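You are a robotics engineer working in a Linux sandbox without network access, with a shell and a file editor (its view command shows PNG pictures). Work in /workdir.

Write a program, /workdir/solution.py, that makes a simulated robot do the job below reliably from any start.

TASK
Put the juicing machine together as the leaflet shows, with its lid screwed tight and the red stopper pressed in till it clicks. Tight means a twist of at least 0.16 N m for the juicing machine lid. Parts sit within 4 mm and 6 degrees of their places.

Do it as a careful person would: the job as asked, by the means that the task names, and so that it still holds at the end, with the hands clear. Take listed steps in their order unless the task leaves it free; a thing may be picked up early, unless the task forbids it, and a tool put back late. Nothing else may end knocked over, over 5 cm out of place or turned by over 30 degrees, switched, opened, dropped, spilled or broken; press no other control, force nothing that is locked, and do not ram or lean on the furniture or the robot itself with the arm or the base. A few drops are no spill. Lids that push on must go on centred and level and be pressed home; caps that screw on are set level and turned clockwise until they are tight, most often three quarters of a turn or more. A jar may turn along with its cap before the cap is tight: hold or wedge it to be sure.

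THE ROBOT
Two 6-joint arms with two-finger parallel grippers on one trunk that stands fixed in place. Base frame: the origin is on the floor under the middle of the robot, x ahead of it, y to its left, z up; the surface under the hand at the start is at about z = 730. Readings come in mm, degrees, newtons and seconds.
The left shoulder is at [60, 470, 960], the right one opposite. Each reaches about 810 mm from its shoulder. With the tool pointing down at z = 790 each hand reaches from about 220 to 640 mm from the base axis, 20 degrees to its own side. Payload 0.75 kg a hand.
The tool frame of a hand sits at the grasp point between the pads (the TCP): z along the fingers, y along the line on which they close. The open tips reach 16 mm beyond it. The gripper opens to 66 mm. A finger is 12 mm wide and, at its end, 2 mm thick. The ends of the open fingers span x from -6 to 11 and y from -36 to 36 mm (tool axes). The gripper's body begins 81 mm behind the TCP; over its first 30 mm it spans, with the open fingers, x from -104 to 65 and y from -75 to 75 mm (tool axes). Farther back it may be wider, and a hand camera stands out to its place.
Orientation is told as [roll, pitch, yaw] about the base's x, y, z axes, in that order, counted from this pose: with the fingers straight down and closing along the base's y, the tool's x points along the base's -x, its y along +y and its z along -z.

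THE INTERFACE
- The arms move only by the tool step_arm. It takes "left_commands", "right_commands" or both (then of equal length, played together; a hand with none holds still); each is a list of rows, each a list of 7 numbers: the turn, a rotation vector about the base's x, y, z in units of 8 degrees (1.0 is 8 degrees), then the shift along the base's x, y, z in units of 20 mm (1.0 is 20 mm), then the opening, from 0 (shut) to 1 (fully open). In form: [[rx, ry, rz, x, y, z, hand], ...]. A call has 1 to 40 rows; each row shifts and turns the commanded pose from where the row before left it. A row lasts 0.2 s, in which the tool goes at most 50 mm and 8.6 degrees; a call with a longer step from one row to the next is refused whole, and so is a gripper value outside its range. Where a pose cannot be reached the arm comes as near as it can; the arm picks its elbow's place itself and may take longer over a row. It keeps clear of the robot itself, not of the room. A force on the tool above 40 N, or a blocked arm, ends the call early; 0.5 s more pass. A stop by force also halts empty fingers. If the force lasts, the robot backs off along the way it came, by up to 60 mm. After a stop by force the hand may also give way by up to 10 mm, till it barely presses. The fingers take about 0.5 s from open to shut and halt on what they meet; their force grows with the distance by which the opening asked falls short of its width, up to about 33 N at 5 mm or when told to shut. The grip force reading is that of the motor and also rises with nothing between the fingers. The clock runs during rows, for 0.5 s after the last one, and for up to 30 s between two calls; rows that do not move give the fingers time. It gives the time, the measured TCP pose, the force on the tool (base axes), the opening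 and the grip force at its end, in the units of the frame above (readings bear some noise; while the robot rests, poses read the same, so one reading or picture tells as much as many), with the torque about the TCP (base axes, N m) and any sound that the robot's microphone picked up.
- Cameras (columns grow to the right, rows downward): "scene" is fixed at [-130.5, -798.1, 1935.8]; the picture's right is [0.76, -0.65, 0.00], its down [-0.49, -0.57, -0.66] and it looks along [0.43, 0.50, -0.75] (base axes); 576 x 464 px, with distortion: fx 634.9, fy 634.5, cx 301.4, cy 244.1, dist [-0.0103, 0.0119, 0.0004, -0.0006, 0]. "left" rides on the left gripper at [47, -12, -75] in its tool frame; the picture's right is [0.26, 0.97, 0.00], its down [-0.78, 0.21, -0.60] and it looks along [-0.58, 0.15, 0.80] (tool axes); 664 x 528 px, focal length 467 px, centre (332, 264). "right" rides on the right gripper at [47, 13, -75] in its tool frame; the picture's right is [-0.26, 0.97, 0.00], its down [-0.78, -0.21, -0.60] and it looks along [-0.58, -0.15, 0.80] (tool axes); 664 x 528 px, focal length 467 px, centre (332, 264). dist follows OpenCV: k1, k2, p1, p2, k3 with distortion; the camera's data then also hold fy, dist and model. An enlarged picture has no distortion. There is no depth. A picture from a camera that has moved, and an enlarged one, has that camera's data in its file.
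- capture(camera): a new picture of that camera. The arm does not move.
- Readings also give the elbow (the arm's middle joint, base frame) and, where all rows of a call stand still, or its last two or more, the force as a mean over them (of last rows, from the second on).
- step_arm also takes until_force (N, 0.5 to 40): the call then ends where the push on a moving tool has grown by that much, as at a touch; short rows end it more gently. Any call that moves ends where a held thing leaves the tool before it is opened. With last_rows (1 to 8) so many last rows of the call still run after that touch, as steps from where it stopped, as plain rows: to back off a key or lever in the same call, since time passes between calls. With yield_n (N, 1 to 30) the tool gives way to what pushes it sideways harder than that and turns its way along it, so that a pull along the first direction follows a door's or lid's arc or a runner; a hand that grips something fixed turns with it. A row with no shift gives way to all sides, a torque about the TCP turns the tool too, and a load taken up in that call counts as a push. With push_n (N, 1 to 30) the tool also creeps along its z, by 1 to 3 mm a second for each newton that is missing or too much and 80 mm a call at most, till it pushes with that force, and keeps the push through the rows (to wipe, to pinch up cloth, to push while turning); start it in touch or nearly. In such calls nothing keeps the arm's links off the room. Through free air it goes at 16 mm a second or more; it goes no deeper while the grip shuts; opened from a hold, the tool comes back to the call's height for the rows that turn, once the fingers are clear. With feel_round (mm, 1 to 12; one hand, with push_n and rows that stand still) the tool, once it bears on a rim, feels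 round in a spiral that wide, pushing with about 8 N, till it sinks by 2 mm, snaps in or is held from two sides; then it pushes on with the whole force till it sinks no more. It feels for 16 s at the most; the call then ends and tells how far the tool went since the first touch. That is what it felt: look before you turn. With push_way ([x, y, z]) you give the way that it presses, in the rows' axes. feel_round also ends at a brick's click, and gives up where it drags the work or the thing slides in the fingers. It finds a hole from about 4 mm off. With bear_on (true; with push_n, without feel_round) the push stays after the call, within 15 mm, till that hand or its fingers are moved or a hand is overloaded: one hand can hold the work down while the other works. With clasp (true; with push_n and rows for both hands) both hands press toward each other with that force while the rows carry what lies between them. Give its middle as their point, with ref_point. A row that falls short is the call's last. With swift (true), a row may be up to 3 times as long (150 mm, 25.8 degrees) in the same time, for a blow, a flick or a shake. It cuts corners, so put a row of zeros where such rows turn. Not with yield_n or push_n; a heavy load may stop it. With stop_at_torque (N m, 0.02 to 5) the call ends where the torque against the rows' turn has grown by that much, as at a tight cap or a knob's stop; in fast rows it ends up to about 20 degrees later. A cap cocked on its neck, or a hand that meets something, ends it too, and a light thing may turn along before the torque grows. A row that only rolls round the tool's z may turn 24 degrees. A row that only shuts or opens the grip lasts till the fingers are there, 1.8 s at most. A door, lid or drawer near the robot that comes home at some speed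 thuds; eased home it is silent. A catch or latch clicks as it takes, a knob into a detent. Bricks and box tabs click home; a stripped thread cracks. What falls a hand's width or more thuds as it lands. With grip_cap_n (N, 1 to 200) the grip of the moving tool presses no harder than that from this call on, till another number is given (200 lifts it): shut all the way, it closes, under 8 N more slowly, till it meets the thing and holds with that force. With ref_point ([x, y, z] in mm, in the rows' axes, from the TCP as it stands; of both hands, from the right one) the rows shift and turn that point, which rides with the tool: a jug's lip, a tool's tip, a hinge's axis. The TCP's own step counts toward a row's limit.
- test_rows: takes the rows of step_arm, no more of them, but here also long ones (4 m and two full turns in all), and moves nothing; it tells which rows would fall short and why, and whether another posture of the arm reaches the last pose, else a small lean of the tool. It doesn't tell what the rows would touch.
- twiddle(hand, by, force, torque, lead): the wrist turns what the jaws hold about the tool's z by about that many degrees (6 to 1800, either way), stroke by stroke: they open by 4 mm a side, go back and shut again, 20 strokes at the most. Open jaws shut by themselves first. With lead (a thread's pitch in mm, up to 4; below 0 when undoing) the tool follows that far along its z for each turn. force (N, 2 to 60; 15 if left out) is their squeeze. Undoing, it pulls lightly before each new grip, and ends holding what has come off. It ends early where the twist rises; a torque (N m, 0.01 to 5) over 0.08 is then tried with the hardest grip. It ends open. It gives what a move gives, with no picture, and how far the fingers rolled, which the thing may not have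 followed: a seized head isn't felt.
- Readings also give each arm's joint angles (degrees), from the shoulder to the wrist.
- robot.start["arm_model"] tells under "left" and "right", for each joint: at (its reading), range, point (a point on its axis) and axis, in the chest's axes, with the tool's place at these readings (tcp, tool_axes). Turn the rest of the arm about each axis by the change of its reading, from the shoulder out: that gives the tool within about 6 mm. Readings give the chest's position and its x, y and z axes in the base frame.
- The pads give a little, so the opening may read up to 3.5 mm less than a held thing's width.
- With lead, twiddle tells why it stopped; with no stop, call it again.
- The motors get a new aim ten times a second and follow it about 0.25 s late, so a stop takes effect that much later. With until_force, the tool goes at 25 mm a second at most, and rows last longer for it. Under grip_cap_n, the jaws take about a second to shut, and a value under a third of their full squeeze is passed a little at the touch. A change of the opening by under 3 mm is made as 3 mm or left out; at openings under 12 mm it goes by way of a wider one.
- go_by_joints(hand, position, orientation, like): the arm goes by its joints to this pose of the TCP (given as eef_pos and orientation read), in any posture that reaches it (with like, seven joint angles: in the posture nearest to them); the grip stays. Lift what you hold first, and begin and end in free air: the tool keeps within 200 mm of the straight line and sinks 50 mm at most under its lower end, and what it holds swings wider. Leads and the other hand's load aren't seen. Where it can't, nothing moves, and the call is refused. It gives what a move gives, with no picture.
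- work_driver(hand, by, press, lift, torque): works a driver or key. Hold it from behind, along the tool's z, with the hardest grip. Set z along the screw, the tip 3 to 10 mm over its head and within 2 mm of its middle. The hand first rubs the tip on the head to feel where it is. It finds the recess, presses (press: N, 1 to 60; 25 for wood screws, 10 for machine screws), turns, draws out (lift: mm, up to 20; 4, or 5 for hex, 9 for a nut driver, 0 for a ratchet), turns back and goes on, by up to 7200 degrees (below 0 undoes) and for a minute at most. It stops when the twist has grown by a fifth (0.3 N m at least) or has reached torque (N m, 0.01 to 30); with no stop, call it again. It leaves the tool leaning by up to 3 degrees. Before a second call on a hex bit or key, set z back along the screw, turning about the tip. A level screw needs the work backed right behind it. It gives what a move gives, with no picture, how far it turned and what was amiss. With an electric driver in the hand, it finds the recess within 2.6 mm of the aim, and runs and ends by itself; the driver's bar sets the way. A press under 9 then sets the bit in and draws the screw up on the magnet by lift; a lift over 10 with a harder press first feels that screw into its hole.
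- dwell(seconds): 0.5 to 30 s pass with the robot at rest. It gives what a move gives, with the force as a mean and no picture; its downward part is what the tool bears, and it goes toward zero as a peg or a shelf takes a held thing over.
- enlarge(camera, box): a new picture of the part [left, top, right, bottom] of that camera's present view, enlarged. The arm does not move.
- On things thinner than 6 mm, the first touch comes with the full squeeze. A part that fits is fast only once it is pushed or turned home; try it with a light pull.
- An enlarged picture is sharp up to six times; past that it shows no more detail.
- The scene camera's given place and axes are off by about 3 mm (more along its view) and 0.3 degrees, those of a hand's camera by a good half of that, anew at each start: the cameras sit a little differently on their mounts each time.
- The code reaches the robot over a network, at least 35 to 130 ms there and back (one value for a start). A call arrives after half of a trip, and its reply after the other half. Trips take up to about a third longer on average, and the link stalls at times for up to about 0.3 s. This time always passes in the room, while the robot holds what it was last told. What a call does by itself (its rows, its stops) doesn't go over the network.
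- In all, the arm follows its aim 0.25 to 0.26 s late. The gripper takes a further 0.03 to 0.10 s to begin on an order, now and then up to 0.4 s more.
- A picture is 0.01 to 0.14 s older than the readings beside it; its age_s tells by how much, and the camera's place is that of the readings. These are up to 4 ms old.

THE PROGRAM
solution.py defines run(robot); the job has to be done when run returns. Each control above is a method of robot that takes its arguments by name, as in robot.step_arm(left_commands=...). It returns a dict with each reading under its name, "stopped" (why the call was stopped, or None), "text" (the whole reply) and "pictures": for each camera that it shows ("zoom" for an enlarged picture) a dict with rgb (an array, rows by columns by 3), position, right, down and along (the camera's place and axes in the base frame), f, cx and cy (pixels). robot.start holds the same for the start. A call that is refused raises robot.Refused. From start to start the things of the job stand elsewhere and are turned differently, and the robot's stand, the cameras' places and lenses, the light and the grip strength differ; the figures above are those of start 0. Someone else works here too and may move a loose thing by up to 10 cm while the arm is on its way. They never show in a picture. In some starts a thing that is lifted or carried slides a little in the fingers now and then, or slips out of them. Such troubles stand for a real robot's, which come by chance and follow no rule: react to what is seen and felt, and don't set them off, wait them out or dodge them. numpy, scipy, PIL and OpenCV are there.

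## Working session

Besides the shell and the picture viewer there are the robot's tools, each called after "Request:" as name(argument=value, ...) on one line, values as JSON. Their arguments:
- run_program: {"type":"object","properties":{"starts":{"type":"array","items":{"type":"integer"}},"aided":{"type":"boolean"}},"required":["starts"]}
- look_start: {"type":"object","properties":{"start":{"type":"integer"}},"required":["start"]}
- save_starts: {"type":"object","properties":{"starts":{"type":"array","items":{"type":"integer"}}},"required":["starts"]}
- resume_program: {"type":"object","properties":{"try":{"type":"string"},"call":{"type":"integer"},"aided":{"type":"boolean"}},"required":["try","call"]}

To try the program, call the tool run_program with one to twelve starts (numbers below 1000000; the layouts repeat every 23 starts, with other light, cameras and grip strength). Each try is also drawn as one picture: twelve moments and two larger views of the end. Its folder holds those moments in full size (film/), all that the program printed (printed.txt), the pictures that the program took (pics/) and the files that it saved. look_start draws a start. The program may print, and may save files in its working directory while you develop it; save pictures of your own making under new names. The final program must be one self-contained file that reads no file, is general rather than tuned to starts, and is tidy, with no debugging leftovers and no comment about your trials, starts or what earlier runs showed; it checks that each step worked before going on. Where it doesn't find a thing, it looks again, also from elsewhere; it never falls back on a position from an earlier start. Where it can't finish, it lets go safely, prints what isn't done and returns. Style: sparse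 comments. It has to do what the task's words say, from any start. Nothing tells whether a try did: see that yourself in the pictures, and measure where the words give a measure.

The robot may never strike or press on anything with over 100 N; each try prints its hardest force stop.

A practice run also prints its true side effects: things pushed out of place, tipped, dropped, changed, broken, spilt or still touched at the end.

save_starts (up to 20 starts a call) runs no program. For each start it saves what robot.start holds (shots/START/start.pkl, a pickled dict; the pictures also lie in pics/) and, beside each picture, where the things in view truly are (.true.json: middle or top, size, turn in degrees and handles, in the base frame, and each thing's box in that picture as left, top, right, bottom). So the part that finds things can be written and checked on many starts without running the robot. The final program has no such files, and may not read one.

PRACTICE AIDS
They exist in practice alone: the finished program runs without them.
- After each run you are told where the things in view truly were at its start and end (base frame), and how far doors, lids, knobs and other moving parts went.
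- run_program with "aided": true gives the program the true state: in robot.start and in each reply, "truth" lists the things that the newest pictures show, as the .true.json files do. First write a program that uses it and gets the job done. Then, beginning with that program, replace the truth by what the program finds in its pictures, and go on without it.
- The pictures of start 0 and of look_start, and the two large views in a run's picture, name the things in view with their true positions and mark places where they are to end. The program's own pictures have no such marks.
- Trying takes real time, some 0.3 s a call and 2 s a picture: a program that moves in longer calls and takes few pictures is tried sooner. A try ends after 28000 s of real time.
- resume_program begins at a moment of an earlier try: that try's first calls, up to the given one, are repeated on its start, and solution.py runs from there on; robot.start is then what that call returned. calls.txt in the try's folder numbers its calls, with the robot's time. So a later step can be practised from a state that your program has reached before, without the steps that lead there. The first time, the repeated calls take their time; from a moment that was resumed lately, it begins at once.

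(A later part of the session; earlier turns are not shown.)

```bash
cd /workdir; cat dev/p5_motion.py dev/p6_find.py
```

```text
# ---------------------------------------------------------------- moving

CAMERA = Shape([Hull(box((30, 65), (-25, 25), (-100, -65)))])
LEAFLET = Shape([Hull(box((205, 210), (-260, 220), (0, 260)))])
SKIN_STEP = 5.0
STIFFNESS = np.array([1170, 2400, 3700, 1100, 3000, 170])  # N mm for each degree that a joint lags


class Failure(Exception):
    """A step did not work out."""


def length_of(start, end):
    twist = twist_between(start, end)
    return max(norm(twist[:3]), norm(twist[3:]) / DEG * 5)


def beyond(across, above):
    """The distance from a block, given how far a point lies past its side and past its top."""
    return np.hypot(np.maximum(across, 0), np.maximum(above, 0)) + np.minimum(np.maximum(across, above), 0)


class Space:
    """The room as one arm has to mind it, with its jaws at some gap and with some load."""

    def __init__(self, world, arm, ignore=(), gap=None, busy=()):
        self.arm, other = arm, world.other(arm)
        fine = [(body.shape, body.pose) for body in world.known()
                if body not in ignore and body.parent is not arm and "tray" not in body.name]
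        coarse = [] if other in ignore else other.solids() + [solid for pose in busy for solid in other.solids(pose)]
        tray = world.things["left tray"]
        if tray.local is not None:
            coarse.append((LEAFLET, tray.pose))
        self.tree = cKDTree(np.concatenate([carry(pose, shape.skin(SKIN_STEP)) for shape, pose in fine]
                                           + [carry(pose, shape.skin(14.0)) for shape, pose in coarse]),
                            balanced_tree=False, compact_nodes=False)
        gap = arm.gap if gap is None else gap
        self.hand = np.concatenate([shape.skin(7.0) + (0, side * gap / 2, 0) for side, shape in FINGERS.items()]
                                   + [PALM.skin(11.0), CAMERA.skin(11.0)])
        if arm.load and arm.load not in ignore:
            self.hand = np.r_[self.hand, carry(arm.load.local, arm.load.shape.skin(8.0))]

    def clearance(self, joints, enough=30.0):
        frames = self.arm.chain(np.atleast_2d(joints))
        points = np.concatenate([skin @ pose[:, :3, :3].transpose(0, 2, 1) + pose[:, None, :3, 3]
                                 for skin, pose in ((self.hand, frames[5]), (LINK.skin(25.0), frames[3]))], 1)
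        distance = self.tree.query(points, distance_upper_bound=enough)[0]
        x, y, z = np.moveaxis(points, 2, 0)
        stand, pedestal = beyond(x - 177, z - 837), beyond(np.hypot(x - 60, np.abs(y) - 470) - 120, z - 880)
        return np.minimum(np.min([distance, z - TABLE + 3, stand, pedestal], axis=(0, 2)), enough)

    def cost(self, *stations, margin=16.0):
        """How awkward each way of working is, given the tool poses that it takes; infinite if it cannot be done."""
        slack = np.min([self.arm.slack(poses) for poses in stations], axis=0)
        cost = np.where(slack > 2, (np.maximum(14 - slack, 0) / 5) ** 2, np.inf)
        fit = np.isfinite(cost)
        if fit.any():
            clear = np.min([self.clearance(self.arm.joints(poses[fit]), margin) for poses in stations], axis=0)
            squeeze = ((margin - clear) / 5) ** 2 + np.maximum(margin - 11 - clear, 0) ** 2
            cost[fit] += np.where(clear > margin - 14, squeeze, np.inf)
        return cost

    def swept(self, start, end):
        count = int((np.abs(end - start) * (10, 10, 8, 3, 4, 2.2)).max() / 18) + 2
        return np.linspace(start, end, count)

    def way_out(self, joints, margin):
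        """Joint angles that lead straight out of a tight spot, as far as that helps."""
        arm, pose = self.arm, self.arm.chain(joints)[5]
        best = self.clearance(joints, margin)[0], joints[None]
        for way in (UP, -pose[:3, 2], unit(UP + 0.4 * unit((arm.shoulder - pose[:3, 3]) * (1, 1, 0)))):
            if best[0] >= margin:
                break
            poses = shifted(pose, np.arange(0, 170, 12)[:, None] * way)
            path = arm.joints(poses)
            clear = self.clearance(path, margin)
            usable = np.cumprod((clear > clear[0] - 2) & (arm.slack(poses) > min(arm.slack(pose) - 1, 1)))
            last = (clear * usable).argmax()
            if clear[last] > best[0] + 1:
                best = clear[last], path[:last + 1]
        return best[1]

    def route(self, start, end, rng, margin):
        """Joint angles from start to end along which everything keeps clear; None if there are none."""
        arm = self.arm
        leaving, entering = self.way_out(start, margin), self.way_out(end, margin)
        start, end = leaving[-1], entering[-1]
        ends = self.clearance([start, end], margin)
        between = arm.chain(start + rng.choice([0, 0, 0.25, 0.5, 0.75, 1, 1], (90, 1)) * (end - start))[5]
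        back = between[:, :3, 3] - arm.shoulder
        back = -back / np.linalg.norm(back, axis=1)[:, None] * (1, 1, 0) * rng.random((90, 1)) ** 2 * 220
        detours = arm.joints(shifted(between, back + UP * rng.random((90, 1)) ** 1.5 * 260 + rng.normal(0, 20, (90, 3))))
        detours = np.clip(detours - arm.offsets, *JOINT_RANGE.T) + arm.offsets
        nodes = np.r_[[start, end], detours[self.clearance(detours, margin) >= margin]]
        cost = np.linalg.norm((nodes[:, None] - nodes) * (3, 3, 2, 1, 1, 0.7), axis=2) + 8
        passed = {}
        for _ in range(250):
            before = dijkstra(cost, indices=1, return_predecessors=True)[1]
            if before[0] < 0:
                break
            path = [0]
            while path[-1] != 1:
                path.append(before[path[-1]])
            for i, j in zip(path, path[1:]):
                if (i, j) not in passed:
                    sweep = self.swept(nodes[i], nodes[j])
                    steps = np.arange(len(sweep))
                    needed = np.minimum(ends[0] - 1.5 + 2 * steps if i == 0 else margin,
                                        ends[1] - 1.5 + 2 * steps[::-1] if j == 1 else margin)
                    passed[i, j] = (self.clearance(sweep, margin) >= np.minimum(needed, margin)).all()
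                if not passed[i, j]:
                    cost[i, j] = cost[j, i] = 0
                    break
            else:
                legs = [self.swept(nodes[i], nodes[j])[1:] for i, j in zip(path, path[1:])]
                return np.concatenate([leaving[1:], *legs, entering[-2::-1]])
        return None


class Mover:
    """Moves the hands to true poses."""

    def __init__(self, world):
        self.world, self.robot = world, world.robot

    def play(self, arm, rows, **options):
        for first in range(0, len(rows), 40):
            reply = self.robot.step_arm(**{arm.name + "_commands": rows[first:first + 40]}, **options)
            self.world.note(reply)
            if reply["stopped"]:
                break
        return reply

    def command(self, arm, aims, rest=1, **options):
        """Sends the joints' aims, one a row, and notes how far the joints end up behind the last one."""
        poses = arm.chain(np.r_[[arm.joints(arm.read) + arm.lag], aims])[5]
        steps = [twist_between(*pair) for pair in zip(poses, poses[1:])] + [np.zeros(6)] * rest
        reply = self.play(arm, [[*(step[3:] / DEG / 8).tolist(), *(step[:3] / 20).tolist(), arm.opening]
                                for step in steps], **options)
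        arm.lag = np.zeros(6) if reply["stopped"] else aims[-1] - arm.joints(arm.read)
        return reply

    def drive(self, arm, path, touching=False, **options):
        """Goes through these joint readings, aiming each joint ahead by what its friction holds back."""
        now, lag, aims = arm.joints(arm.read), arm.lag, []
        for joints in path:
            wrist = arm.chain(joints)[4][:2, 3] - arm.shoulder[:2]
            band = np.array([0.1, 0.3 + 0.001 * norm(wrist), 0.25, 0.18, 0.2, 0.1])
            lag, now = np.clip(lag + 6 * (joints - now), -band, band), joints
            aims.append(now + lag)
        reply = self.command(arm, aims, **options)
        if not touching:
            arm.lag = np.clip(arm.lag, -band, band)
        return reply

    def strain(self, arm, pose, force, rows=4):
        """Aims beyond the pose by as much as it takes to exert this force there."""
        now = arm.joints(arm.read)
        lag = arm.joints(arm.reading_for(pose)) - now + force @ arm.jacobian()[:3] / DEG / STIFFNESS
        lag[0] = np.clip(lag[0], -6.5, 6.5)
        rows = max(rows, int(np.abs(lag - arm.lag).max() / 1.5) + 1)
        return self.command(arm, now + np.linspace(arm.lag, lag, rows + 1)[1:])

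    def follow(self, arm, poses, speed, **options):
        """Leads the hand through the poses, gently at both ends; speed is in mm a second."""
        path = [arm.read] + [arm.reading_for(pose) for pose in poses]
        marks = np.cumsum([0] + [length_of(a, b) + 1e-6 for a, b in zip(path, path[1:])])
        count = int(marks[-1] / (0.2 * speed)) + 1
        if count > 2:
            count += 2
        pace = np.minimum(np.minimum(np.arange(count), np.arange(count)[::-1]) + 1, 3)
        joints = []
        for place in np.interp(np.cumsum(pace) / pace.sum() * marks[-1], marks, np.arange(len(path))):
            i = min(int(place), len(path) - 2)
            joints.append(arm.joints(twisted(path[i], twist_between(path[i], path[i + 1]) * (place - i))))
        return self.drive(arm, joints, **options)

    def straight(self, arm, pose, speed=80.0, **options):
        count = int(length_of(arm.pose, pose) / 25) + 1
        twist = twist_between(arm.pose, pose)
        return self.follow(arm, [twisted(arm.pose, twist * (i + 1) / count) for i in range(count)], speed, **options)

    def nudge(self, arm, pose, point, rows=1, **options):
        """A short move that gets one point right, and spares the large joints small steps as they stick."""
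        weigh = lever(point - arm.place) / spread(0.2, 0.7)[:, None]
        rates, miss = weigh @ arm.jacobian(), weigh @ twist_between(arm.pose, pose)
        moving = np.abs(np.linalg.solve(rates, miss)) >= (0.15, 0.7, 0, 0, 0, 0)
        change = np.linalg.lstsq(rates * moving, miss, rcond=1e-6)[0]
        return self.drive(arm, [arm.joints(arm.read) + change * (i + 1) / rows for i in range(rows)], **options)

    def reach(self, arm, pose, within=1.0, point=None, speed=80.0):
        """Goes straight to the pose, and corrects what the soft joints leave over."""
        local = np.zeros(3) if point is None else carry(inverse(arm.pose), point)
        if length_of(arm.pose, pose) > 15:
            self.check(arm, self.straight(arm, pose, speed))
        for _ in range(4):
            turn_left = norm(twist_between(arm.pose, pose)[3:]) / DEG
            if norm((carry(pose, local) - carry(arm.pose, local)) * (1, 1, 0.5)) < within and turn_left < 1 + within / 2:
                break
            self.check(arm, self.nudge(arm, pose, carry(arm.pose, local)))
        if norm(arm.place - pose[:3, 3]) > 7:
            raise Failure(f"the {arm.name} hand falls short")

    def travel(self, arm, pose):
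        """Goes to the pose round whatever is in the way, the slower the narrower the way is."""
        space = Space(self.world, arm)
        for margin in (18, 18, 13, 13, 9):
            joints = space.route(arm.joints(arm.pose), arm.joints(pose), self.world.rng, margin)
            if joints is not None:
                return self.check(arm, self.follow(arm, list(arm.chain(joints)[5]), margin * (7 if arm.load else 9)))
        raise Failure(f"no free way for the {arm.name} hand")

    def check(self, arm, reply):
        if reply["stopped"]:
            raise Failure(f"the {arm.name} arm was {reply['stopped']}")

    def relax(self, arm):
        """Takes back whatever push the arm exerts, so that it does not spring when let free."""
        self.strain(arm, arm.pose, np.zeros(3), 2)

    def roll(self, arm, step, count, lead=5.0 / 270, **options):
        """Turns the upright hand clockwise by some steps; it sinks by the lead for each degree."""
        row = [0, 0, -step / 8, 0, 0, -step * lead / 20, arm.opening]
        before = arm.chain(arm.joints(arm.read) + arm.lag)[5]
        reply = self.play(arm, [row] * count + [[0] * 6 + [arm.opening]], **options)
        aim = twisted(before, count * np.r_[0, 0, -step * lead, 0, 0, -step * DEG])
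        arm.lag = np.zeros(6) if reply["stopped"] else wrapped(arm.joints(aim) - arm.joints(arm.read))
        return reply

    def jaws(self, arm, gap, **options):
        arm.opening = float(np.clip(gap / FULL_GAP, 0, 1))
        return self.play(arm, [[0] * 6 + [arm.opening]] * 2, **options)


def viewpoint(arm, target, heading, dip, distance):
    """The tool pose from which the hand's camera sees the target between the open fingers."""
    axes = about("z", heading) @ about("y", dip - 60) @ DOWN_POSE
    sight = axes @ unit((-0.5, 0.13 * arm.side, 0.866))
    return frame(target - distance * sight - axes @ (47, -12 * arm.side, -75), axes)
# ---------------------------------------------------------------- finding things

# Colours as log green, log red over green and log green over blue.
PAINT = {"beaker": (5.1, -0.08, 0.0), "cup": (4.2, -0.05, -0.02), "sieve": (4.8, 0.6, 0.7), "bowl": (4.7, -0.13, -0.03),
         "seal": (4.8, 0.6, 0.7), "cage": (4.85, -0.37, 0.5), "strainer": (4.3, -0.04, -0.02), "auger": (4.3, 0.31, 0.26),
         "lid": (4.6, -0.1, -0.03), "hopper": (5.25, 0.0, 0.06), "pusher": (4.15, -0.03, -0.01),
         "stopper": (4.15, 1.1, 0.03), "left tray": (4.85, -0.28, 0.0), "right tray": (4.85, -0.28, 0.0)}
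KEYED = ("base", "bowl", "left tray", "right tray")


class View:
    """A picture kept together with the pose that its camera had beside an anchor, a thing at rest."""

    def __init__(self, world, picture, anchor):
        self.picture, self.anchor = picture, anchor
        self.local = inverse(anchor.pose) @ picture.camera.pose
        level = np.log(cv2.blur(picture.rgb, (3, 3)).astype(np.float32) + 12)
        self.tint = np.dstack([level[..., 1], level[..., 0] - level[..., 1], level[..., 1] - level[..., 2]])
        cells = np.moveaxis(np.indices(picture.size // 8 + 1), 0, 2).reshape(-1, 2) * 8 + 4
        far = self.eye[:3, 3] + 3000 * picture.rays(self.eye, cells)
        hidden = np.any([shape.hides(pose, self.eye[:3, 3], far)
                         for arm in world.arms.values() for shape, pose in arm.solids()], axis=0)
        self.free = ~hidden.reshape(picture.size // 8 + 1)

    @property
    def eye(self):
        return self.anchor.pose @ self.local

    def sample(self, poses, points):
        pixels, depth = self.picture.project(self.eye, points @ poses[:, :3, :3].transpose(0, 2, 1) + poses[:, None, :3, 3])
        whole = np.clip(pixels, 0, self.picture.size - 1).astype(np.int32)
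        return pixels, whole, self.picture.inside(pixels) & (depth > 40) & self.free[whole[..., 0] // 8, whole[..., 1] // 8]

    def evidence(self, body, poses, coarse):
        """How well the body would explain the picture at each pose, and how much of it would show."""
        shape, rng = body.shape, np.random.default_rng(0)
        score, shown = np.zeros((2, len(poses)))
        middles, depth = self.picture.project(self.eye, poses[:, :3, :3] @ shape.middle + poses[:, :3, 3])
        chosen = (depth > 60) & self.picture.inside(middles, -40)
        if not chosen.any():
            return score, shown
        poses = poses[chosen]
        eyes = np.einsum("nji,nj->ni", poses[:, :3, :3], self.eye[:3, 3] - poses[:, :3, 3])
        if body.name not in KEYED:
            poses = poses @ spun(np.arctan2(eyes[:, 1], eyes[:, 0]) / DEG)
            eyes = np.c_[np.hypot(eyes[:, 0], eyes[:, 1]), 0 * eyes[:, 0], eyes[:, 2]]
        eye = np.median(eyes, axis=0)
        points, tangents, _ = shape.edges(eye, shape.size / 20)
        seen = rng.permutation(np.flatnonzero(~shape.hides(frame(), eye, points)))[:50 if coarse else 250]
        pixels, _, free = self.sample(poses, points[seen])
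        along = self.sample(poses, points[seen] + tangents[seen])[0] - pixels
        blur = (3 if self.picture.f / np.median(depth[chosen]) < 1.3 else 6) if coarse else 1.5
        edge = self.picture.match(pixels, along[..., ::-1] * (1, -1), blur) * (blur / 1.5) ** 0.5
        score[chosen], shown[chosen] = (edge * free).mean(1), free.mean(1)
        if body.name in PAINT:
            points = rng.permutation(shape.skin(SKIN_STEP))[:120]
            _, whole, free = self.sample(poses, points[~shape.hides(frame(), eye, points)][:16 if coarse else 60])
            tolerance = np.r_[0.45, 0.09 + 0.2 * np.abs(PAINT[body.name][1:])]
            off = ((self.tint[whole[..., 1], whole[..., 0]] - PAINT[body.name]) / tolerance) ** 2
            weight = {"stopper": 1.5, "seal": 0.6}.get(body.name, 0.3)
            score[chosen] += weight * ((np.exp(-0.5 * off.sum(2)) - 0.3) * free).mean(1)
        return score, shown


def resting(body):
    """The body's pose over the point on which it rests; only the stopper lies on its side."""
    return frame((-16, 0, 11), about("y", 90)) if body.name == "stopper" else frame()


def floor_under(world, points):
    height = np.full(len(points), TABLE)
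    for tray in (world.things["left tray"], world.things["right tray"]):
        if tray.local is not None:
            height[(np.abs(carry(inverse(tray.pose), points)[:, :2]) < (172, 157)).all(1)] = TRAY
    return height


def grid(xs, ys, step, turns=(0,)):
    return np.stack(np.meshgrid(np.arange(*xs, step), np.arange(*ys, step), turns), 3).reshape(-1, 3)


def likeliest(world, body, views, xs, ys):
    """The resting pose within these bounds that best explains the views, its score and the next best one's."""
    large = body.name == "base" or "tray" in body.name
    rounds = {"stopper": [(6, 3, range(0, 360, 15)), (3, 1, (-8, -4, 0, 4, 8))],
              "bowl": [(6, 1.5, [0]), (0, 1, range(0, 360, 2)), (2, 1, (-2, -1, 0, 1, 2))]
              }.get(body.name, [(6, 2, range(-4, 5)), (2, 1, (-0.5, 0, 0.5))] if large else [(6, 1.5, [0])])

    def rate(spots, coarse):
        points = spots * (1, 1, 0)
        points[:, 2] = TABLE if large else floor_under(world, points)
        poses = frame(points, about("z", spots[:, 2])) @ resting(body)
        score, shown = np.sum([view.evidence(body, poses, coarse) for view in views], axis=0)
        return score / (shown + 0.6), poses

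    spots = grid(xs, ys, 6.0, (-6, -3, 0, 3, 6)) if large else grid(xs, ys, 5.0)
    for other in world.known():
        if other is not body and "tray" not in other.name and not other.parent and not large:
            local = carry(inverse(other.pose), spots * (1, 1, 0) + (0, 0, TRAY))
            taken = np.linalg.norm(local - other.shape.middle * UP * (other.name == "stopper"), axis=1) \
                < min(other.shape.radius, 60)
            if other.name == "base":
                taken |= (np.abs(local[:, :2] + (90, 0)) < (60, 115)).all(1)
            spots = spots[~taken]
    rough, results = rate(spots, True)[0], []
    for _ in range(3):
        spot = spots[rough.argmax()]
        rough[np.linalg.norm((spots - spot)[:, :2], axis=1) < 20] = -1
        for reach, step, turns in rounds:
            near = spot + grid((-reach, reach + 0.1), (-reach, reach + 0.1), step, turns)
            scores, poses = rate(near, False)
            spot = near[scores.argmax()]
        results.append((scores.max(), poses[scores.argmax()]))
    score, pose = max(results, key=lambda result: result[0])
    return pose, score, max([s for s, p in results if norm(p[:3, 3] - pose[:3, 3]) > 25], default=0)
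```

```bash
cd /workdir; sed -n 1,380p dev/p7_job.py
```

```text
# ---------------------------------------------------------------- how each part is held and where it goes

class Grip:
    """The finger tips take a part at this radius and height, across this width, opened to this gap.

    The hand leans outward to suit a sloping wall, and may slant about the line on which it closes.
    """

    def __init__(self, radius, height, width, gap, slants=(0, 12, 24), lean=0.0, force=200):
        self.width, self.gap, self.force = width, gap, force
        self.back = about("y", lean) @ UP
        each = np.array(sorted({*slants, *(-slant for slant in slants)}) * 2)
        flips = np.repeat((0, 180), len(each) // 2)
        axes = about("y", lean) @ np.array([[0, 1, 0], [1, 0, 0], [0, 0, -1]]) @ about("z", flips) @ about("y", each)
        self.poses = frame((radius, 0, height) - 11 * axes[:, :, 2], axes)
        self.cost = ((np.abs(each) - slants[0]) / 30) ** 2


class Seat:
    """The place of a part on the one below it, and the heights above that place that matter on the way in.

    The part clears everything at `top`, is lined up at each of the `gates`, may be let go once it
    is down to `engaged`, and is held no lower than `floor`.
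    """

    def __init__(self, below, local, top=0, gates=(), engaged=0, floor=-3):
        self.below, self.local = below, local
        self.top, self.gates, self.engaged, self.floor = top, gates, engaged, floor

    @property
    def pose(self):
        return self.below.pose @ self.local if self.below else self.local

    def offset(self, body):
        """How far the part is from here: sideways, in height and in tilt."""
        gap = body.place - self.pose[:3, 3]
        return norm(gap[:2]), gap[2], tilt_of(inverse(self.pose) @ body.pose)


GRIPS = {"base": Grip(67.2, 151, 5, 26, (0, 15, 25, 35, 45)),
         "beaker": Grip(40.6, 82, 3, 24, lean=3.9), "cup": Grip(40.6, 82, 3, 24, lean=3.9),
         "sieve": Grip(40.7, 27, 10.5, 28), "bowl": Grip(62.6, 69, 3, 24, lean=1.5),
         "seal": Grip(0, 16, 38, 52, (0, 8, 16, 26), force=4), "cage": Grip(55.4, 59, 5, 22),
         "strainer": Grip(52.8, 67.5, 11, 27, lean=16), "auger": Grip(0, 68, 21.4, 40, (0, 12, 24, 36)),
         "lid": Grip(0, 64, 54, 66, (0, 12, 24, 36)), "hopper": Grip(46, 35, 2.5, 20, (0, 12), lean=42),
         "pusher": Grip(0, 74, 31, 50, (24, 36, 48, 60)), "stopper": Grip(0, 24, 21.8, 42, (45, 60, 75, 90, 105, 120))}
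PRESSES = {"seal": Grip(0, 24, 0, 28, (0, 4)), "stopper": Grip(0, 37, 0, 8, (0, 10, 20))}
SEATS = {"cup": ("base", polar(RING_RADIUS, PULP_SIDE, PLATE_TOP), 4, [4], 6),
         "beaker": ("base", polar(RING_RADIUS, JUICE_SIDE, PLATE_TOP), 4, [4], 6),
         "sieve": ("beaker", UP * 68.5, 22, [12], 6),
         "bowl": ("base", UP * DECK, 46, [16], 11),
         "seal": ("base", UP * DECK, 85, [46, 16], 18, 11),
         "cage": ("bowl", UP * 5, 80, [80], 36, 28),
         "strainer": ("bowl", UP * 5, 80, [24], 28, 21),
         "auger": ("base", UP * (DECK + 20), 65, [26], 20),
         "lid": ("bowl", UP * 79, 21, [6], 3),
         "hopper": ("lid", UP * 65, 16, [16], 8),
         "pusher": ("hopper", UP * -32, 76, [50], 25),
         "stopper": ("bowl", polar(SPOUT_RADIUS, JUICE_SIDE, 10), 14, [14], 11)}
SIDES = {"left": ("lid", "bowl", "hopper", "auger", "pusher"),
         "right": ("sieve", "cage", "strainer", "cup", "beaker", "seal", "stopper")}
TURNS = spun(np.arange(0, 360, 15))
PADS = frame((0, 0, 11))
HOVER = 25.0
AWKWARD = 24.0
ATTEMPTS = 6
LID_TRAVEL, LID_TURN, LID_TORQUE = 5.0, 270.0, 0.38


# ---------------------------------------------------------------- looking

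class Eyes:
    """Finds the parts and keeps their estimates fresh."""

    def __init__(self, world, mover):
        self.world, self.mover, self.things = world, mover, world.things

    def view(self, arm, target, size, dips, subject=None, busy=()):
        """Looks at a spot from where the least is in the way; the other hand is about to take the busy poses."""
        world, other = self.world, self.world.other(arm)
        options = np.array([(swing, dip, far) for swing in range(-45, 46, 15) for dip in dips for far in (0, 60, 130)])
        poses = np.array([viewpoint(arm, target, bearing(target - arm.shoulder) + swing, dip, 170 + 2.2 * size + far)
                          for swing, dip, far in options])
        cost = Space(world, arm, gap=FULL_GAP, busy=busy).cost(poses, margin=44) / 2
        cost += (((options - (0, dips[0], 0)) / (45, 25, 90)) ** 2).sum(1)
        screens = [(body.shape, body.pose) for body in world.known() if body is not subject]
        screens += other.solids(busy[0] if busy else None)
        points = target + [polar(0.7 * size, angle, z * size) for angle in range(0, 360, 45) for z in (-0.6, 0.6)]
        for i in np.argsort(cost)[:25]:
            eye = carry(poses[i], world.cameras[arm.name].local[:3, 3])
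            cost[i] += 8 * np.any([shape.hides(pose, eye, points) for shape, pose in screens], axis=0).mean() - 8
            cost[i] += min(length_of(arm.pose, poses[i]) / 60, 1)
        if not np.isfinite(cost.min()):
            raise Failure(f"the {arm.name} hand finds no place to look from")
        if arm.opening < 1:
            self.mover.jaws(arm, FULL_GAP)
        if length_of(arm.pose, poses[cost.argmin()]) > 20:
            self.mover.travel(arm, poses[cost.argmin()])
        return world.look(arm.name)

    def watch(self, arm, body, pose, busy):
        """Sets this hand's camera on the part's coming pose."""
        self.view(arm, carry(pose, body.shape.middle), min(body.shape.size, 75), (28, 15, 42), body, busy)

    def park(self, arm):
        self.mover.travel(arm, viewpoint(arm, np.array([500, 380 * arm.side, 745]), 0, 72, 410))

    def examine(self, body, arms):
        """Looks at a part with these hands' cameras and the fixed one. Returns the best share of it found."""
        found = [self.world.look(arm.name) for arm in arms]
        found.append(self.world.look("scene", carry(body.pose, body.shape.middle), 2 * body.shape.size + 110))
        return max(each.get(body, 0) for each in found)

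    def doubt(self, body):
        """Allows for the play that a part has in its seat."""
        self.world.loosen(body, np.r_[0.5, 0.5, 0, 0, 0, DEG if body.parent else 0.2 * DEG])

    def survey(self):
        world = self.world
        for arm in world.arms.values():
            self.mover.travel(arm, viewpoint(arm, np.array([520, 0, 745]), -45 * arm.side, 42, 520))
        tiles = [View(world, world.shoot("scene", np.array([470, y, 760]), 480), world.cameras["scene"])
                 for y in (330, 0, -330)]
        for name, xs, ys in (("base", (450, 660), (-110, 140)), ("left tray", (450, 600), (220, 490)),
                             ("right tray", (450, 600), (-440, -180))):
            body = self.things[name]
            world.put(body, likeliest(world, body, tiles, xs, ys)[0], np.r_[15, 15, 0.3, 0.002, 0.002, 2 * DEG])
            for tile in tiles:
                world.fit(tile.picture, [body])
            body.vague = False
        for arm in world.arms.values():
            world.look(arm.name)
        for arm in world.arms.values():
            views = (tiles[:2] if arm.name == "left" else tiles[1:]) + self.scan(arm)
            for name in SIDES[arm.name]:
                self.assume(self.things[name], self.seek(self.things[name], views, arm))

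    def scan(self, arm):
        """Views of this hand's half of the table."""
        views = []
        for x, y, heading, dip in ((520, 230, -45, 65), (520, 330, 0, 72), (300, 300, -25, 82)):
            self.mover.travel(arm, viewpoint(arm, np.array([x, y * arm.side, 745]), heading * arm.side, dip, 410))
            self.world.look(arm.name)
            views.append(View(self.world, self.world.picture, self.things[arm.name + " tray"]))
        return views

    def seek(self, body, views, arm):
        return likeliest(self.world, body, views, (200, 730), sorted((30 * arm.side, 620 * arm.side)))[0]

    def assume(self, body, pose):
        """The body rests on the table at about this pose."""
        self.world.put(body, pose, np.zeros(6))
        self.world.loosen(body, np.r_[4, 4, 0.3, 0.002, 0.002, 3 * DEG], frame(pose[:3, 3]))
        if body.name == "stopper":
            self.world.loosen(body, spread(1, 5))

    def inspect(self, arm, body):
        """Finds a loose part anew from near by, as it may have been moved; failing that, all over the table."""
        world = self.world
        for size in (body.shape.size, 100, body.shape.size):
            middle = carry(body.pose, body.shape.middle)
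            body.vague = True
            self.view(arm, middle, max(size, 50), (62, 50, 74), body)
            view = View(world, world.picture, self.things[arm.name + " tray"])
            self.assume(body, likeliest(world, body, [view], *(middle[:2, None] + (-130, 130)))[0])
            if world.look(arm.name).get(body, 0) > 0.35:
                return
            if size == 100:
                self.assume(body, self.seek(body, self.scan(arm), arm))
            else:
                self.assume(body, shifted(body.pose, (middle - carry(body.pose, body.shape.middle)) * (1, 1, 0)))
        raise Failure(f"cannot find the {body.name}")


# ---------------------------------------------------------------- handling

class Hands:
    """Takes parts, sets them down, presses and turns them."""

    def __init__(self, world, mover, eyes):
        self.world, self.mover, self.eyes, self.base = world, mover, eyes, world.things["base"]

    def backward(self, body, hold):
        """The way along which the fingers leave the part."""
        if body.name == "stopper":
            return UP
        return body.pose[:3, :3] @ about("z", bearing(hold[:3, 3])) @ GRIPS[body.name].back

    def holds(self, body):
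        """The tool poses that grip the part, in its own axes, by turn about its axis and by slant."""
        first = bearing(body.pose[2, :3]) + 90 if body.name == "stopper" else 0
        return TURNS[:, None] @ spun(first) @ GRIPS[body.name].poses

    def costs(self, arm, body, grip, *stations):
        return Space(self.world, arm, [body, self.world.other(arm)], grip.gap).cost(*stations)

    def placing(self, arm, body, seat):
        """How awkward it is to set the part on the seat with each hold."""
        poses = seat.pose @ self.holds(body)
        return self.costs(arm, body, GRIPS[body.name], shifted(poses, UP * max(seat.floor, 0)),
                          shifted(poses, UP * (seat.top + HOVER)))

    def choose(self, arm, body, seat=None):
        """The best hold for taking the part, the tool's pose with it on the seat, and how awkward they are."""
        grip, holds = GRIPS[body.name], self.holds(body)
        poses = body.pose @ holds
        backs = np.array([[self.backward(body, hold) for hold in row] for row in holds])
        take = self.costs(arm, body, grip, poses, shifted(poses, 60 * backs))
        take += grip.cost + 0.3 * self.world.rng.random(take.shape)
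        if body.name == "stopper":
            take[np.abs(poses[..., 2, 1]) > 0.1] = np.inf
        if seat is None:
            return holds.reshape(-1, 4, 4)[take.argmin()], None, take.min()
        total = take[:, None] + self.placing(arm, body, seat)
        if body.name in KEYED:
            total[~np.eye(len(TURNS), dtype=bool)] = np.inf
        i, j, k = np.unravel_index(total.argmin(), total.shape)
        return holds[i, k], seat.pose @ holds[j, k], total.min()

    def approach(self, arm, body, hold, gap, back, clear):
        """Brings the fingers to the hold from this far back, where they are clear, looking twice on the way."""
        world, mover = self.world, self.mover
        mover.travel(arm, shifted(body.pose @ hold, back * (clear + 35)))
        world.loosen(body, np.r_[1, 1, 0, 0, 0, 0], frame(body.local[:3, 3]))
        if self.eyes.examine(body, [arm]) < SEEN:
            raise Failure(f"the {body.name} is not where it was")
        mover.jaws(arm, gap)
        mover.reach(arm, shifted(body.pose @ hold, back * clear), 2.0)
        if self.eyes.examine(body, [arm]) < SEEN:
            raise Failure(f"the {body.name} is not where it was")
        mover.reach(arm, body.pose @ hold, 1.2, speed=50)

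    def pick(self, arm, body, hold):
        world, mover, grip = self.world, self.mover, GRIPS[body.name]
        clear = 26 if body.name == "stopper" else max(body.shape.height - hold[2, 3], -5) + 22
        self.approach(arm, body, hold, grip.gap, self.backward(body, hold), clear)
        mover.jaws(arm, 0, grip_cap_n=grip.force)
        if not max(grip.width - 4.5, 0.3) < arm.gap < grip.width + 4:
            raise Failure(f"the fingers missed the {body.name}")
        world.attach(body, arm)
        arm.load = body
        mover.check(arm, mover.straight(arm, shifted(arm.pose, UP * 30), 50))
        self.check_hold(arm, 1.5, [arm])

    def holding(self, arm):
        return arm.load is not None and arm.gap > max(GRIPS[arm.load.name].width - 6, 0.3)

    def check_hold(self, arm, slip, arms):
        """Finds out how the part now lies in the fingers."""
        for doubt in (slip, 4):
            self.world.loosen(arm.load, spread(doubt, 2 * doubt), PADS)
            if self.holding(arm) and self.eyes.examine(arm.load, arms) >= SEEN:
                return
        raise Failure(f"lost hold or sight of the {arm.load.name}")

    def goal(self, arm, seat, planned, height, aside=0):
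        """The tool pose, near the planned one, that holds the load this high above the seat."""
        pose, local = shifted(seat.pose, UP * height + aside), arm.load.local
        if arm.load.name not in KEYED:
            axes = pose[:3, :3].T @ planned[:3, :3] @ local[:3, :3]
            pose = pose @ spun(np.arctan2(axes[1, 0] - axes[0, 1], axes[0, 0] + axes[1, 1]) / DEG)
        return pose @ inverse(local)

    def sink(self, arm, seat, planned, floor, aside=0):
        """Lowers the load in short steps, till it bears on something or is down to this height."""
        aim = height = seat.offset(arm.load)[1]
        while height > floor + 2 and height - aim < 4.5 and aim > floor - 4:
            aim = min(aim, height) - 3
            reply = self.mover.nudge(arm, self.goal(arm, seat, planned, aim, aside), arm.load.place, touching=True)
            height = seat.offset(arm.load)[1]
            if reply["stopped"]:
                break
        self.mover.relax(arm)

    def lower(self, arm, seat, planned):
        """Takes the load through the seat's gates; where it catches, it is raised and tried a little to one side."""
        mover, body = self.mover, arm.load
        cameras = [arm, self.world.other(arm)]
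        mover.travel(arm, self.goal(arm, seat, planned, seat.top + HOVER))
        self.eyes.doubt(seat.below)
        self.check_hold(arm, 1.5, cameras)
        if seat.top > seat.gates[0] + 5:
            mover.reach(arm, self.goal(arm, seat, planned, seat.top + 8), 2.0, body.place, 40)
        tried = []
        while len(tried) < 14:
            gate = max([gate for gate in seat.gates if gate < seat.offset(body)[1] + 4] + seat.gates[-1:])
            aside = polar(0.6 * np.sqrt(tried.count(gate)), 137.5 * len(tried))
            tried.append(gate)
            mover.reach(arm, self.goal(arm, seat, planned, gate + 7, aside), 1.5, body.place, 40)
            self.check_hold(arm, 0.5, cameras)
            mover.reach(arm, self.goal(arm, seat, planned, gate + 4, aside), 0.7, body.place, 40)
            self.sink(arm, seat, planned, max([g + 7 for g in seat.gates if g < gate] + [seat.floor]), aside)
            self.check_hold(arm, 1, cameras)
            if seat.offset(body)[1] < seat.engaged:
                return
        raise Failure(f"the {body.name} does not go in")

    def release(self, arm):
        """Opens the fingers and draws them off the part."""
        body, mover = arm.load, self.mover
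        back = self.backward(body, inverse(body.local))
        self.world.attach(body, None)
        arm.load = None
        mover.jaws(arm, GRIPS[body.name].gap, grip_cap_n=200)
        mover.straight(arm, shifted(arm.pose, back * 30), 50)

    def free_spot(self, body, wanted):
        """A point on the table near the wanted one, away from everything."""
        spots = grid((255, 571), (-480, 481), 15.0).astype(float)
        spots[:, 2] = floor_under(self.world, spots)
        points = np.concatenate([carry(other.pose, other.shape.skin(SKIN_STEP))
                                 for other in self.world.known() if other is not body])
        room = cKDTree(points[points[:, 2] > TRAY + 2, :2]).query(spots[:, :2])[0] - max(body.shape.radius, 30)
        away = np.linalg.norm(spots[:, :2] - wanted, axis=1)
        return spots[(np.maximum([(40 - room) / 8, (285 - spots[:, 0]) / 25, away / 100], 0) ** 2).sum(0).argmin()]

    def set_aside(self, arm, wanted=None):
        """Sets the load down where it is easy to take again."""
        body, angles = arm.load, np.arange(-180, 180, 15)
        spot = self.free_spot(body, wanted or (380, 340 * arm.side))
        poses = frame(spot, about("z", bearing(arm.shoulder - spot) + angles)) @ resting(body)
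        tools = poses @ inverse(body.local)
        cost = Space(self.world, arm, [body]).cost(tools, shifted(tools, UP * 30))
        best = (cost + (angles / 30) ** 2 * (body.name == "stopper")).argmin()
        self.mover.travel(arm, shifted(tools[best], UP * 30))
        self.mover.reach(arm, shifted(tools[best], UP * 8), 2.0, speed=40)
        self.sink(arm, Seat(None, poses[best]), tools[best], -4)
        self.release(arm)
        self.eyes.assume(body, poses[best])

    def press(self, body, seat):
        """Pushes the part straight down with the finger tips, one of them on its high side, ever harder."""
        world, mover, grip = self.world, self.mover, PRESSES[body.name]
        holds = (TURNS[:, None] @ grip.poses).reshape(-1, 4, 4)
        poses = seat.pose @ holds
        arms = list(world.arms.values())
        cost = np.array([self.costs(arm, body, grip, poses, shifted(poses, UP * 45)) for arm in arms])
        cost += np.tile(10 * grip.cost, len(TURNS)) + grip.gap * np.abs(poses[:, :2, 0] @ body.pose[:2, 2])
        if not np.isfinite(cost.min()):
            raise Failure(f"no way to press the {body.name}")
        cost += [[length_of(arm.pose, pose) / 200 for pose in poses] for arm in arms]
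        i, j = np.unravel_index(cost.argmin(), cost.shape)
        arm, hold = arms[i], holds[j]
        self.eyes.watch(world.other(arm), body, seat.pose, [poses[j], shifted(poses[j], UP * 100)])
        raised = max(seat.offset(body)[1], 0) + 6
        if length_of(arm.pose, shifted(seat.pose @ hold, UP * (raised + 20))) > 25:
            mover.travel(arm, shifted(seat.pose @ hold, UP * (raised + 20)))
        self.eyes.examine(body, [arm, world.other(arm)])
        mover.jaws(arm, grip.gap)
        mover.reach(arm, shifted(seat.pose @ hold, UP * raised), 1.0, speed=40)
        for push in np.arange(3, 30, 1.5):
            home = seat.pose @ hold
            reply = mover.strain(arm, shifted(home, UP * (arm.place[2] - home[2, 3] - 1)), -push * UP, 2)
            if reply["stopped"] or world.clicked() or arm.force[2] > 32:
                break
        mover.relax(arm)
        mover.straight(arm, shifted(arm.pose, UP * 35), 50)

    def roll_to(self, arm, angle):
        """Turns the open hand on the spot, to this angle of its last joint."""
        left = angle - arm.joints(arm.read)[5]
        count = int(abs(left) / 8) + 1
        self.mover.check(arm, self.mover.roll(arm, left / count, count, 0))

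    def wind(self, arm):
        """One clockwise stroke, in small steps once the twist rises. Returns whether it got tight."""
        while arm.joints(arm.read)[5] < 150:
            count = min(int((160 - arm.joints(arm.read)[5]) / 6), 40)
            if self.mover.roll(arm, 6, count, stop_at_torque=0.25)["stopped"]:
                for _ in range(10):
                    if self.mover.roll(arm, 2, 1)[arm.name + "_ft_torque"][2] >= LID_TORQUE:
                        return True
                    if arm.joints(arm.read)[5] > 160:
                        break
        return False

    def screw(self, arm, lid):
        """Turns the lid by its chute till it is tight, coming in from the side. Returns how far it went."""
        world, mover, turned = self.world, self.mover, 0.0
        back = unit((arm.shoulder - lid.place) * (1, 1, 0))
```

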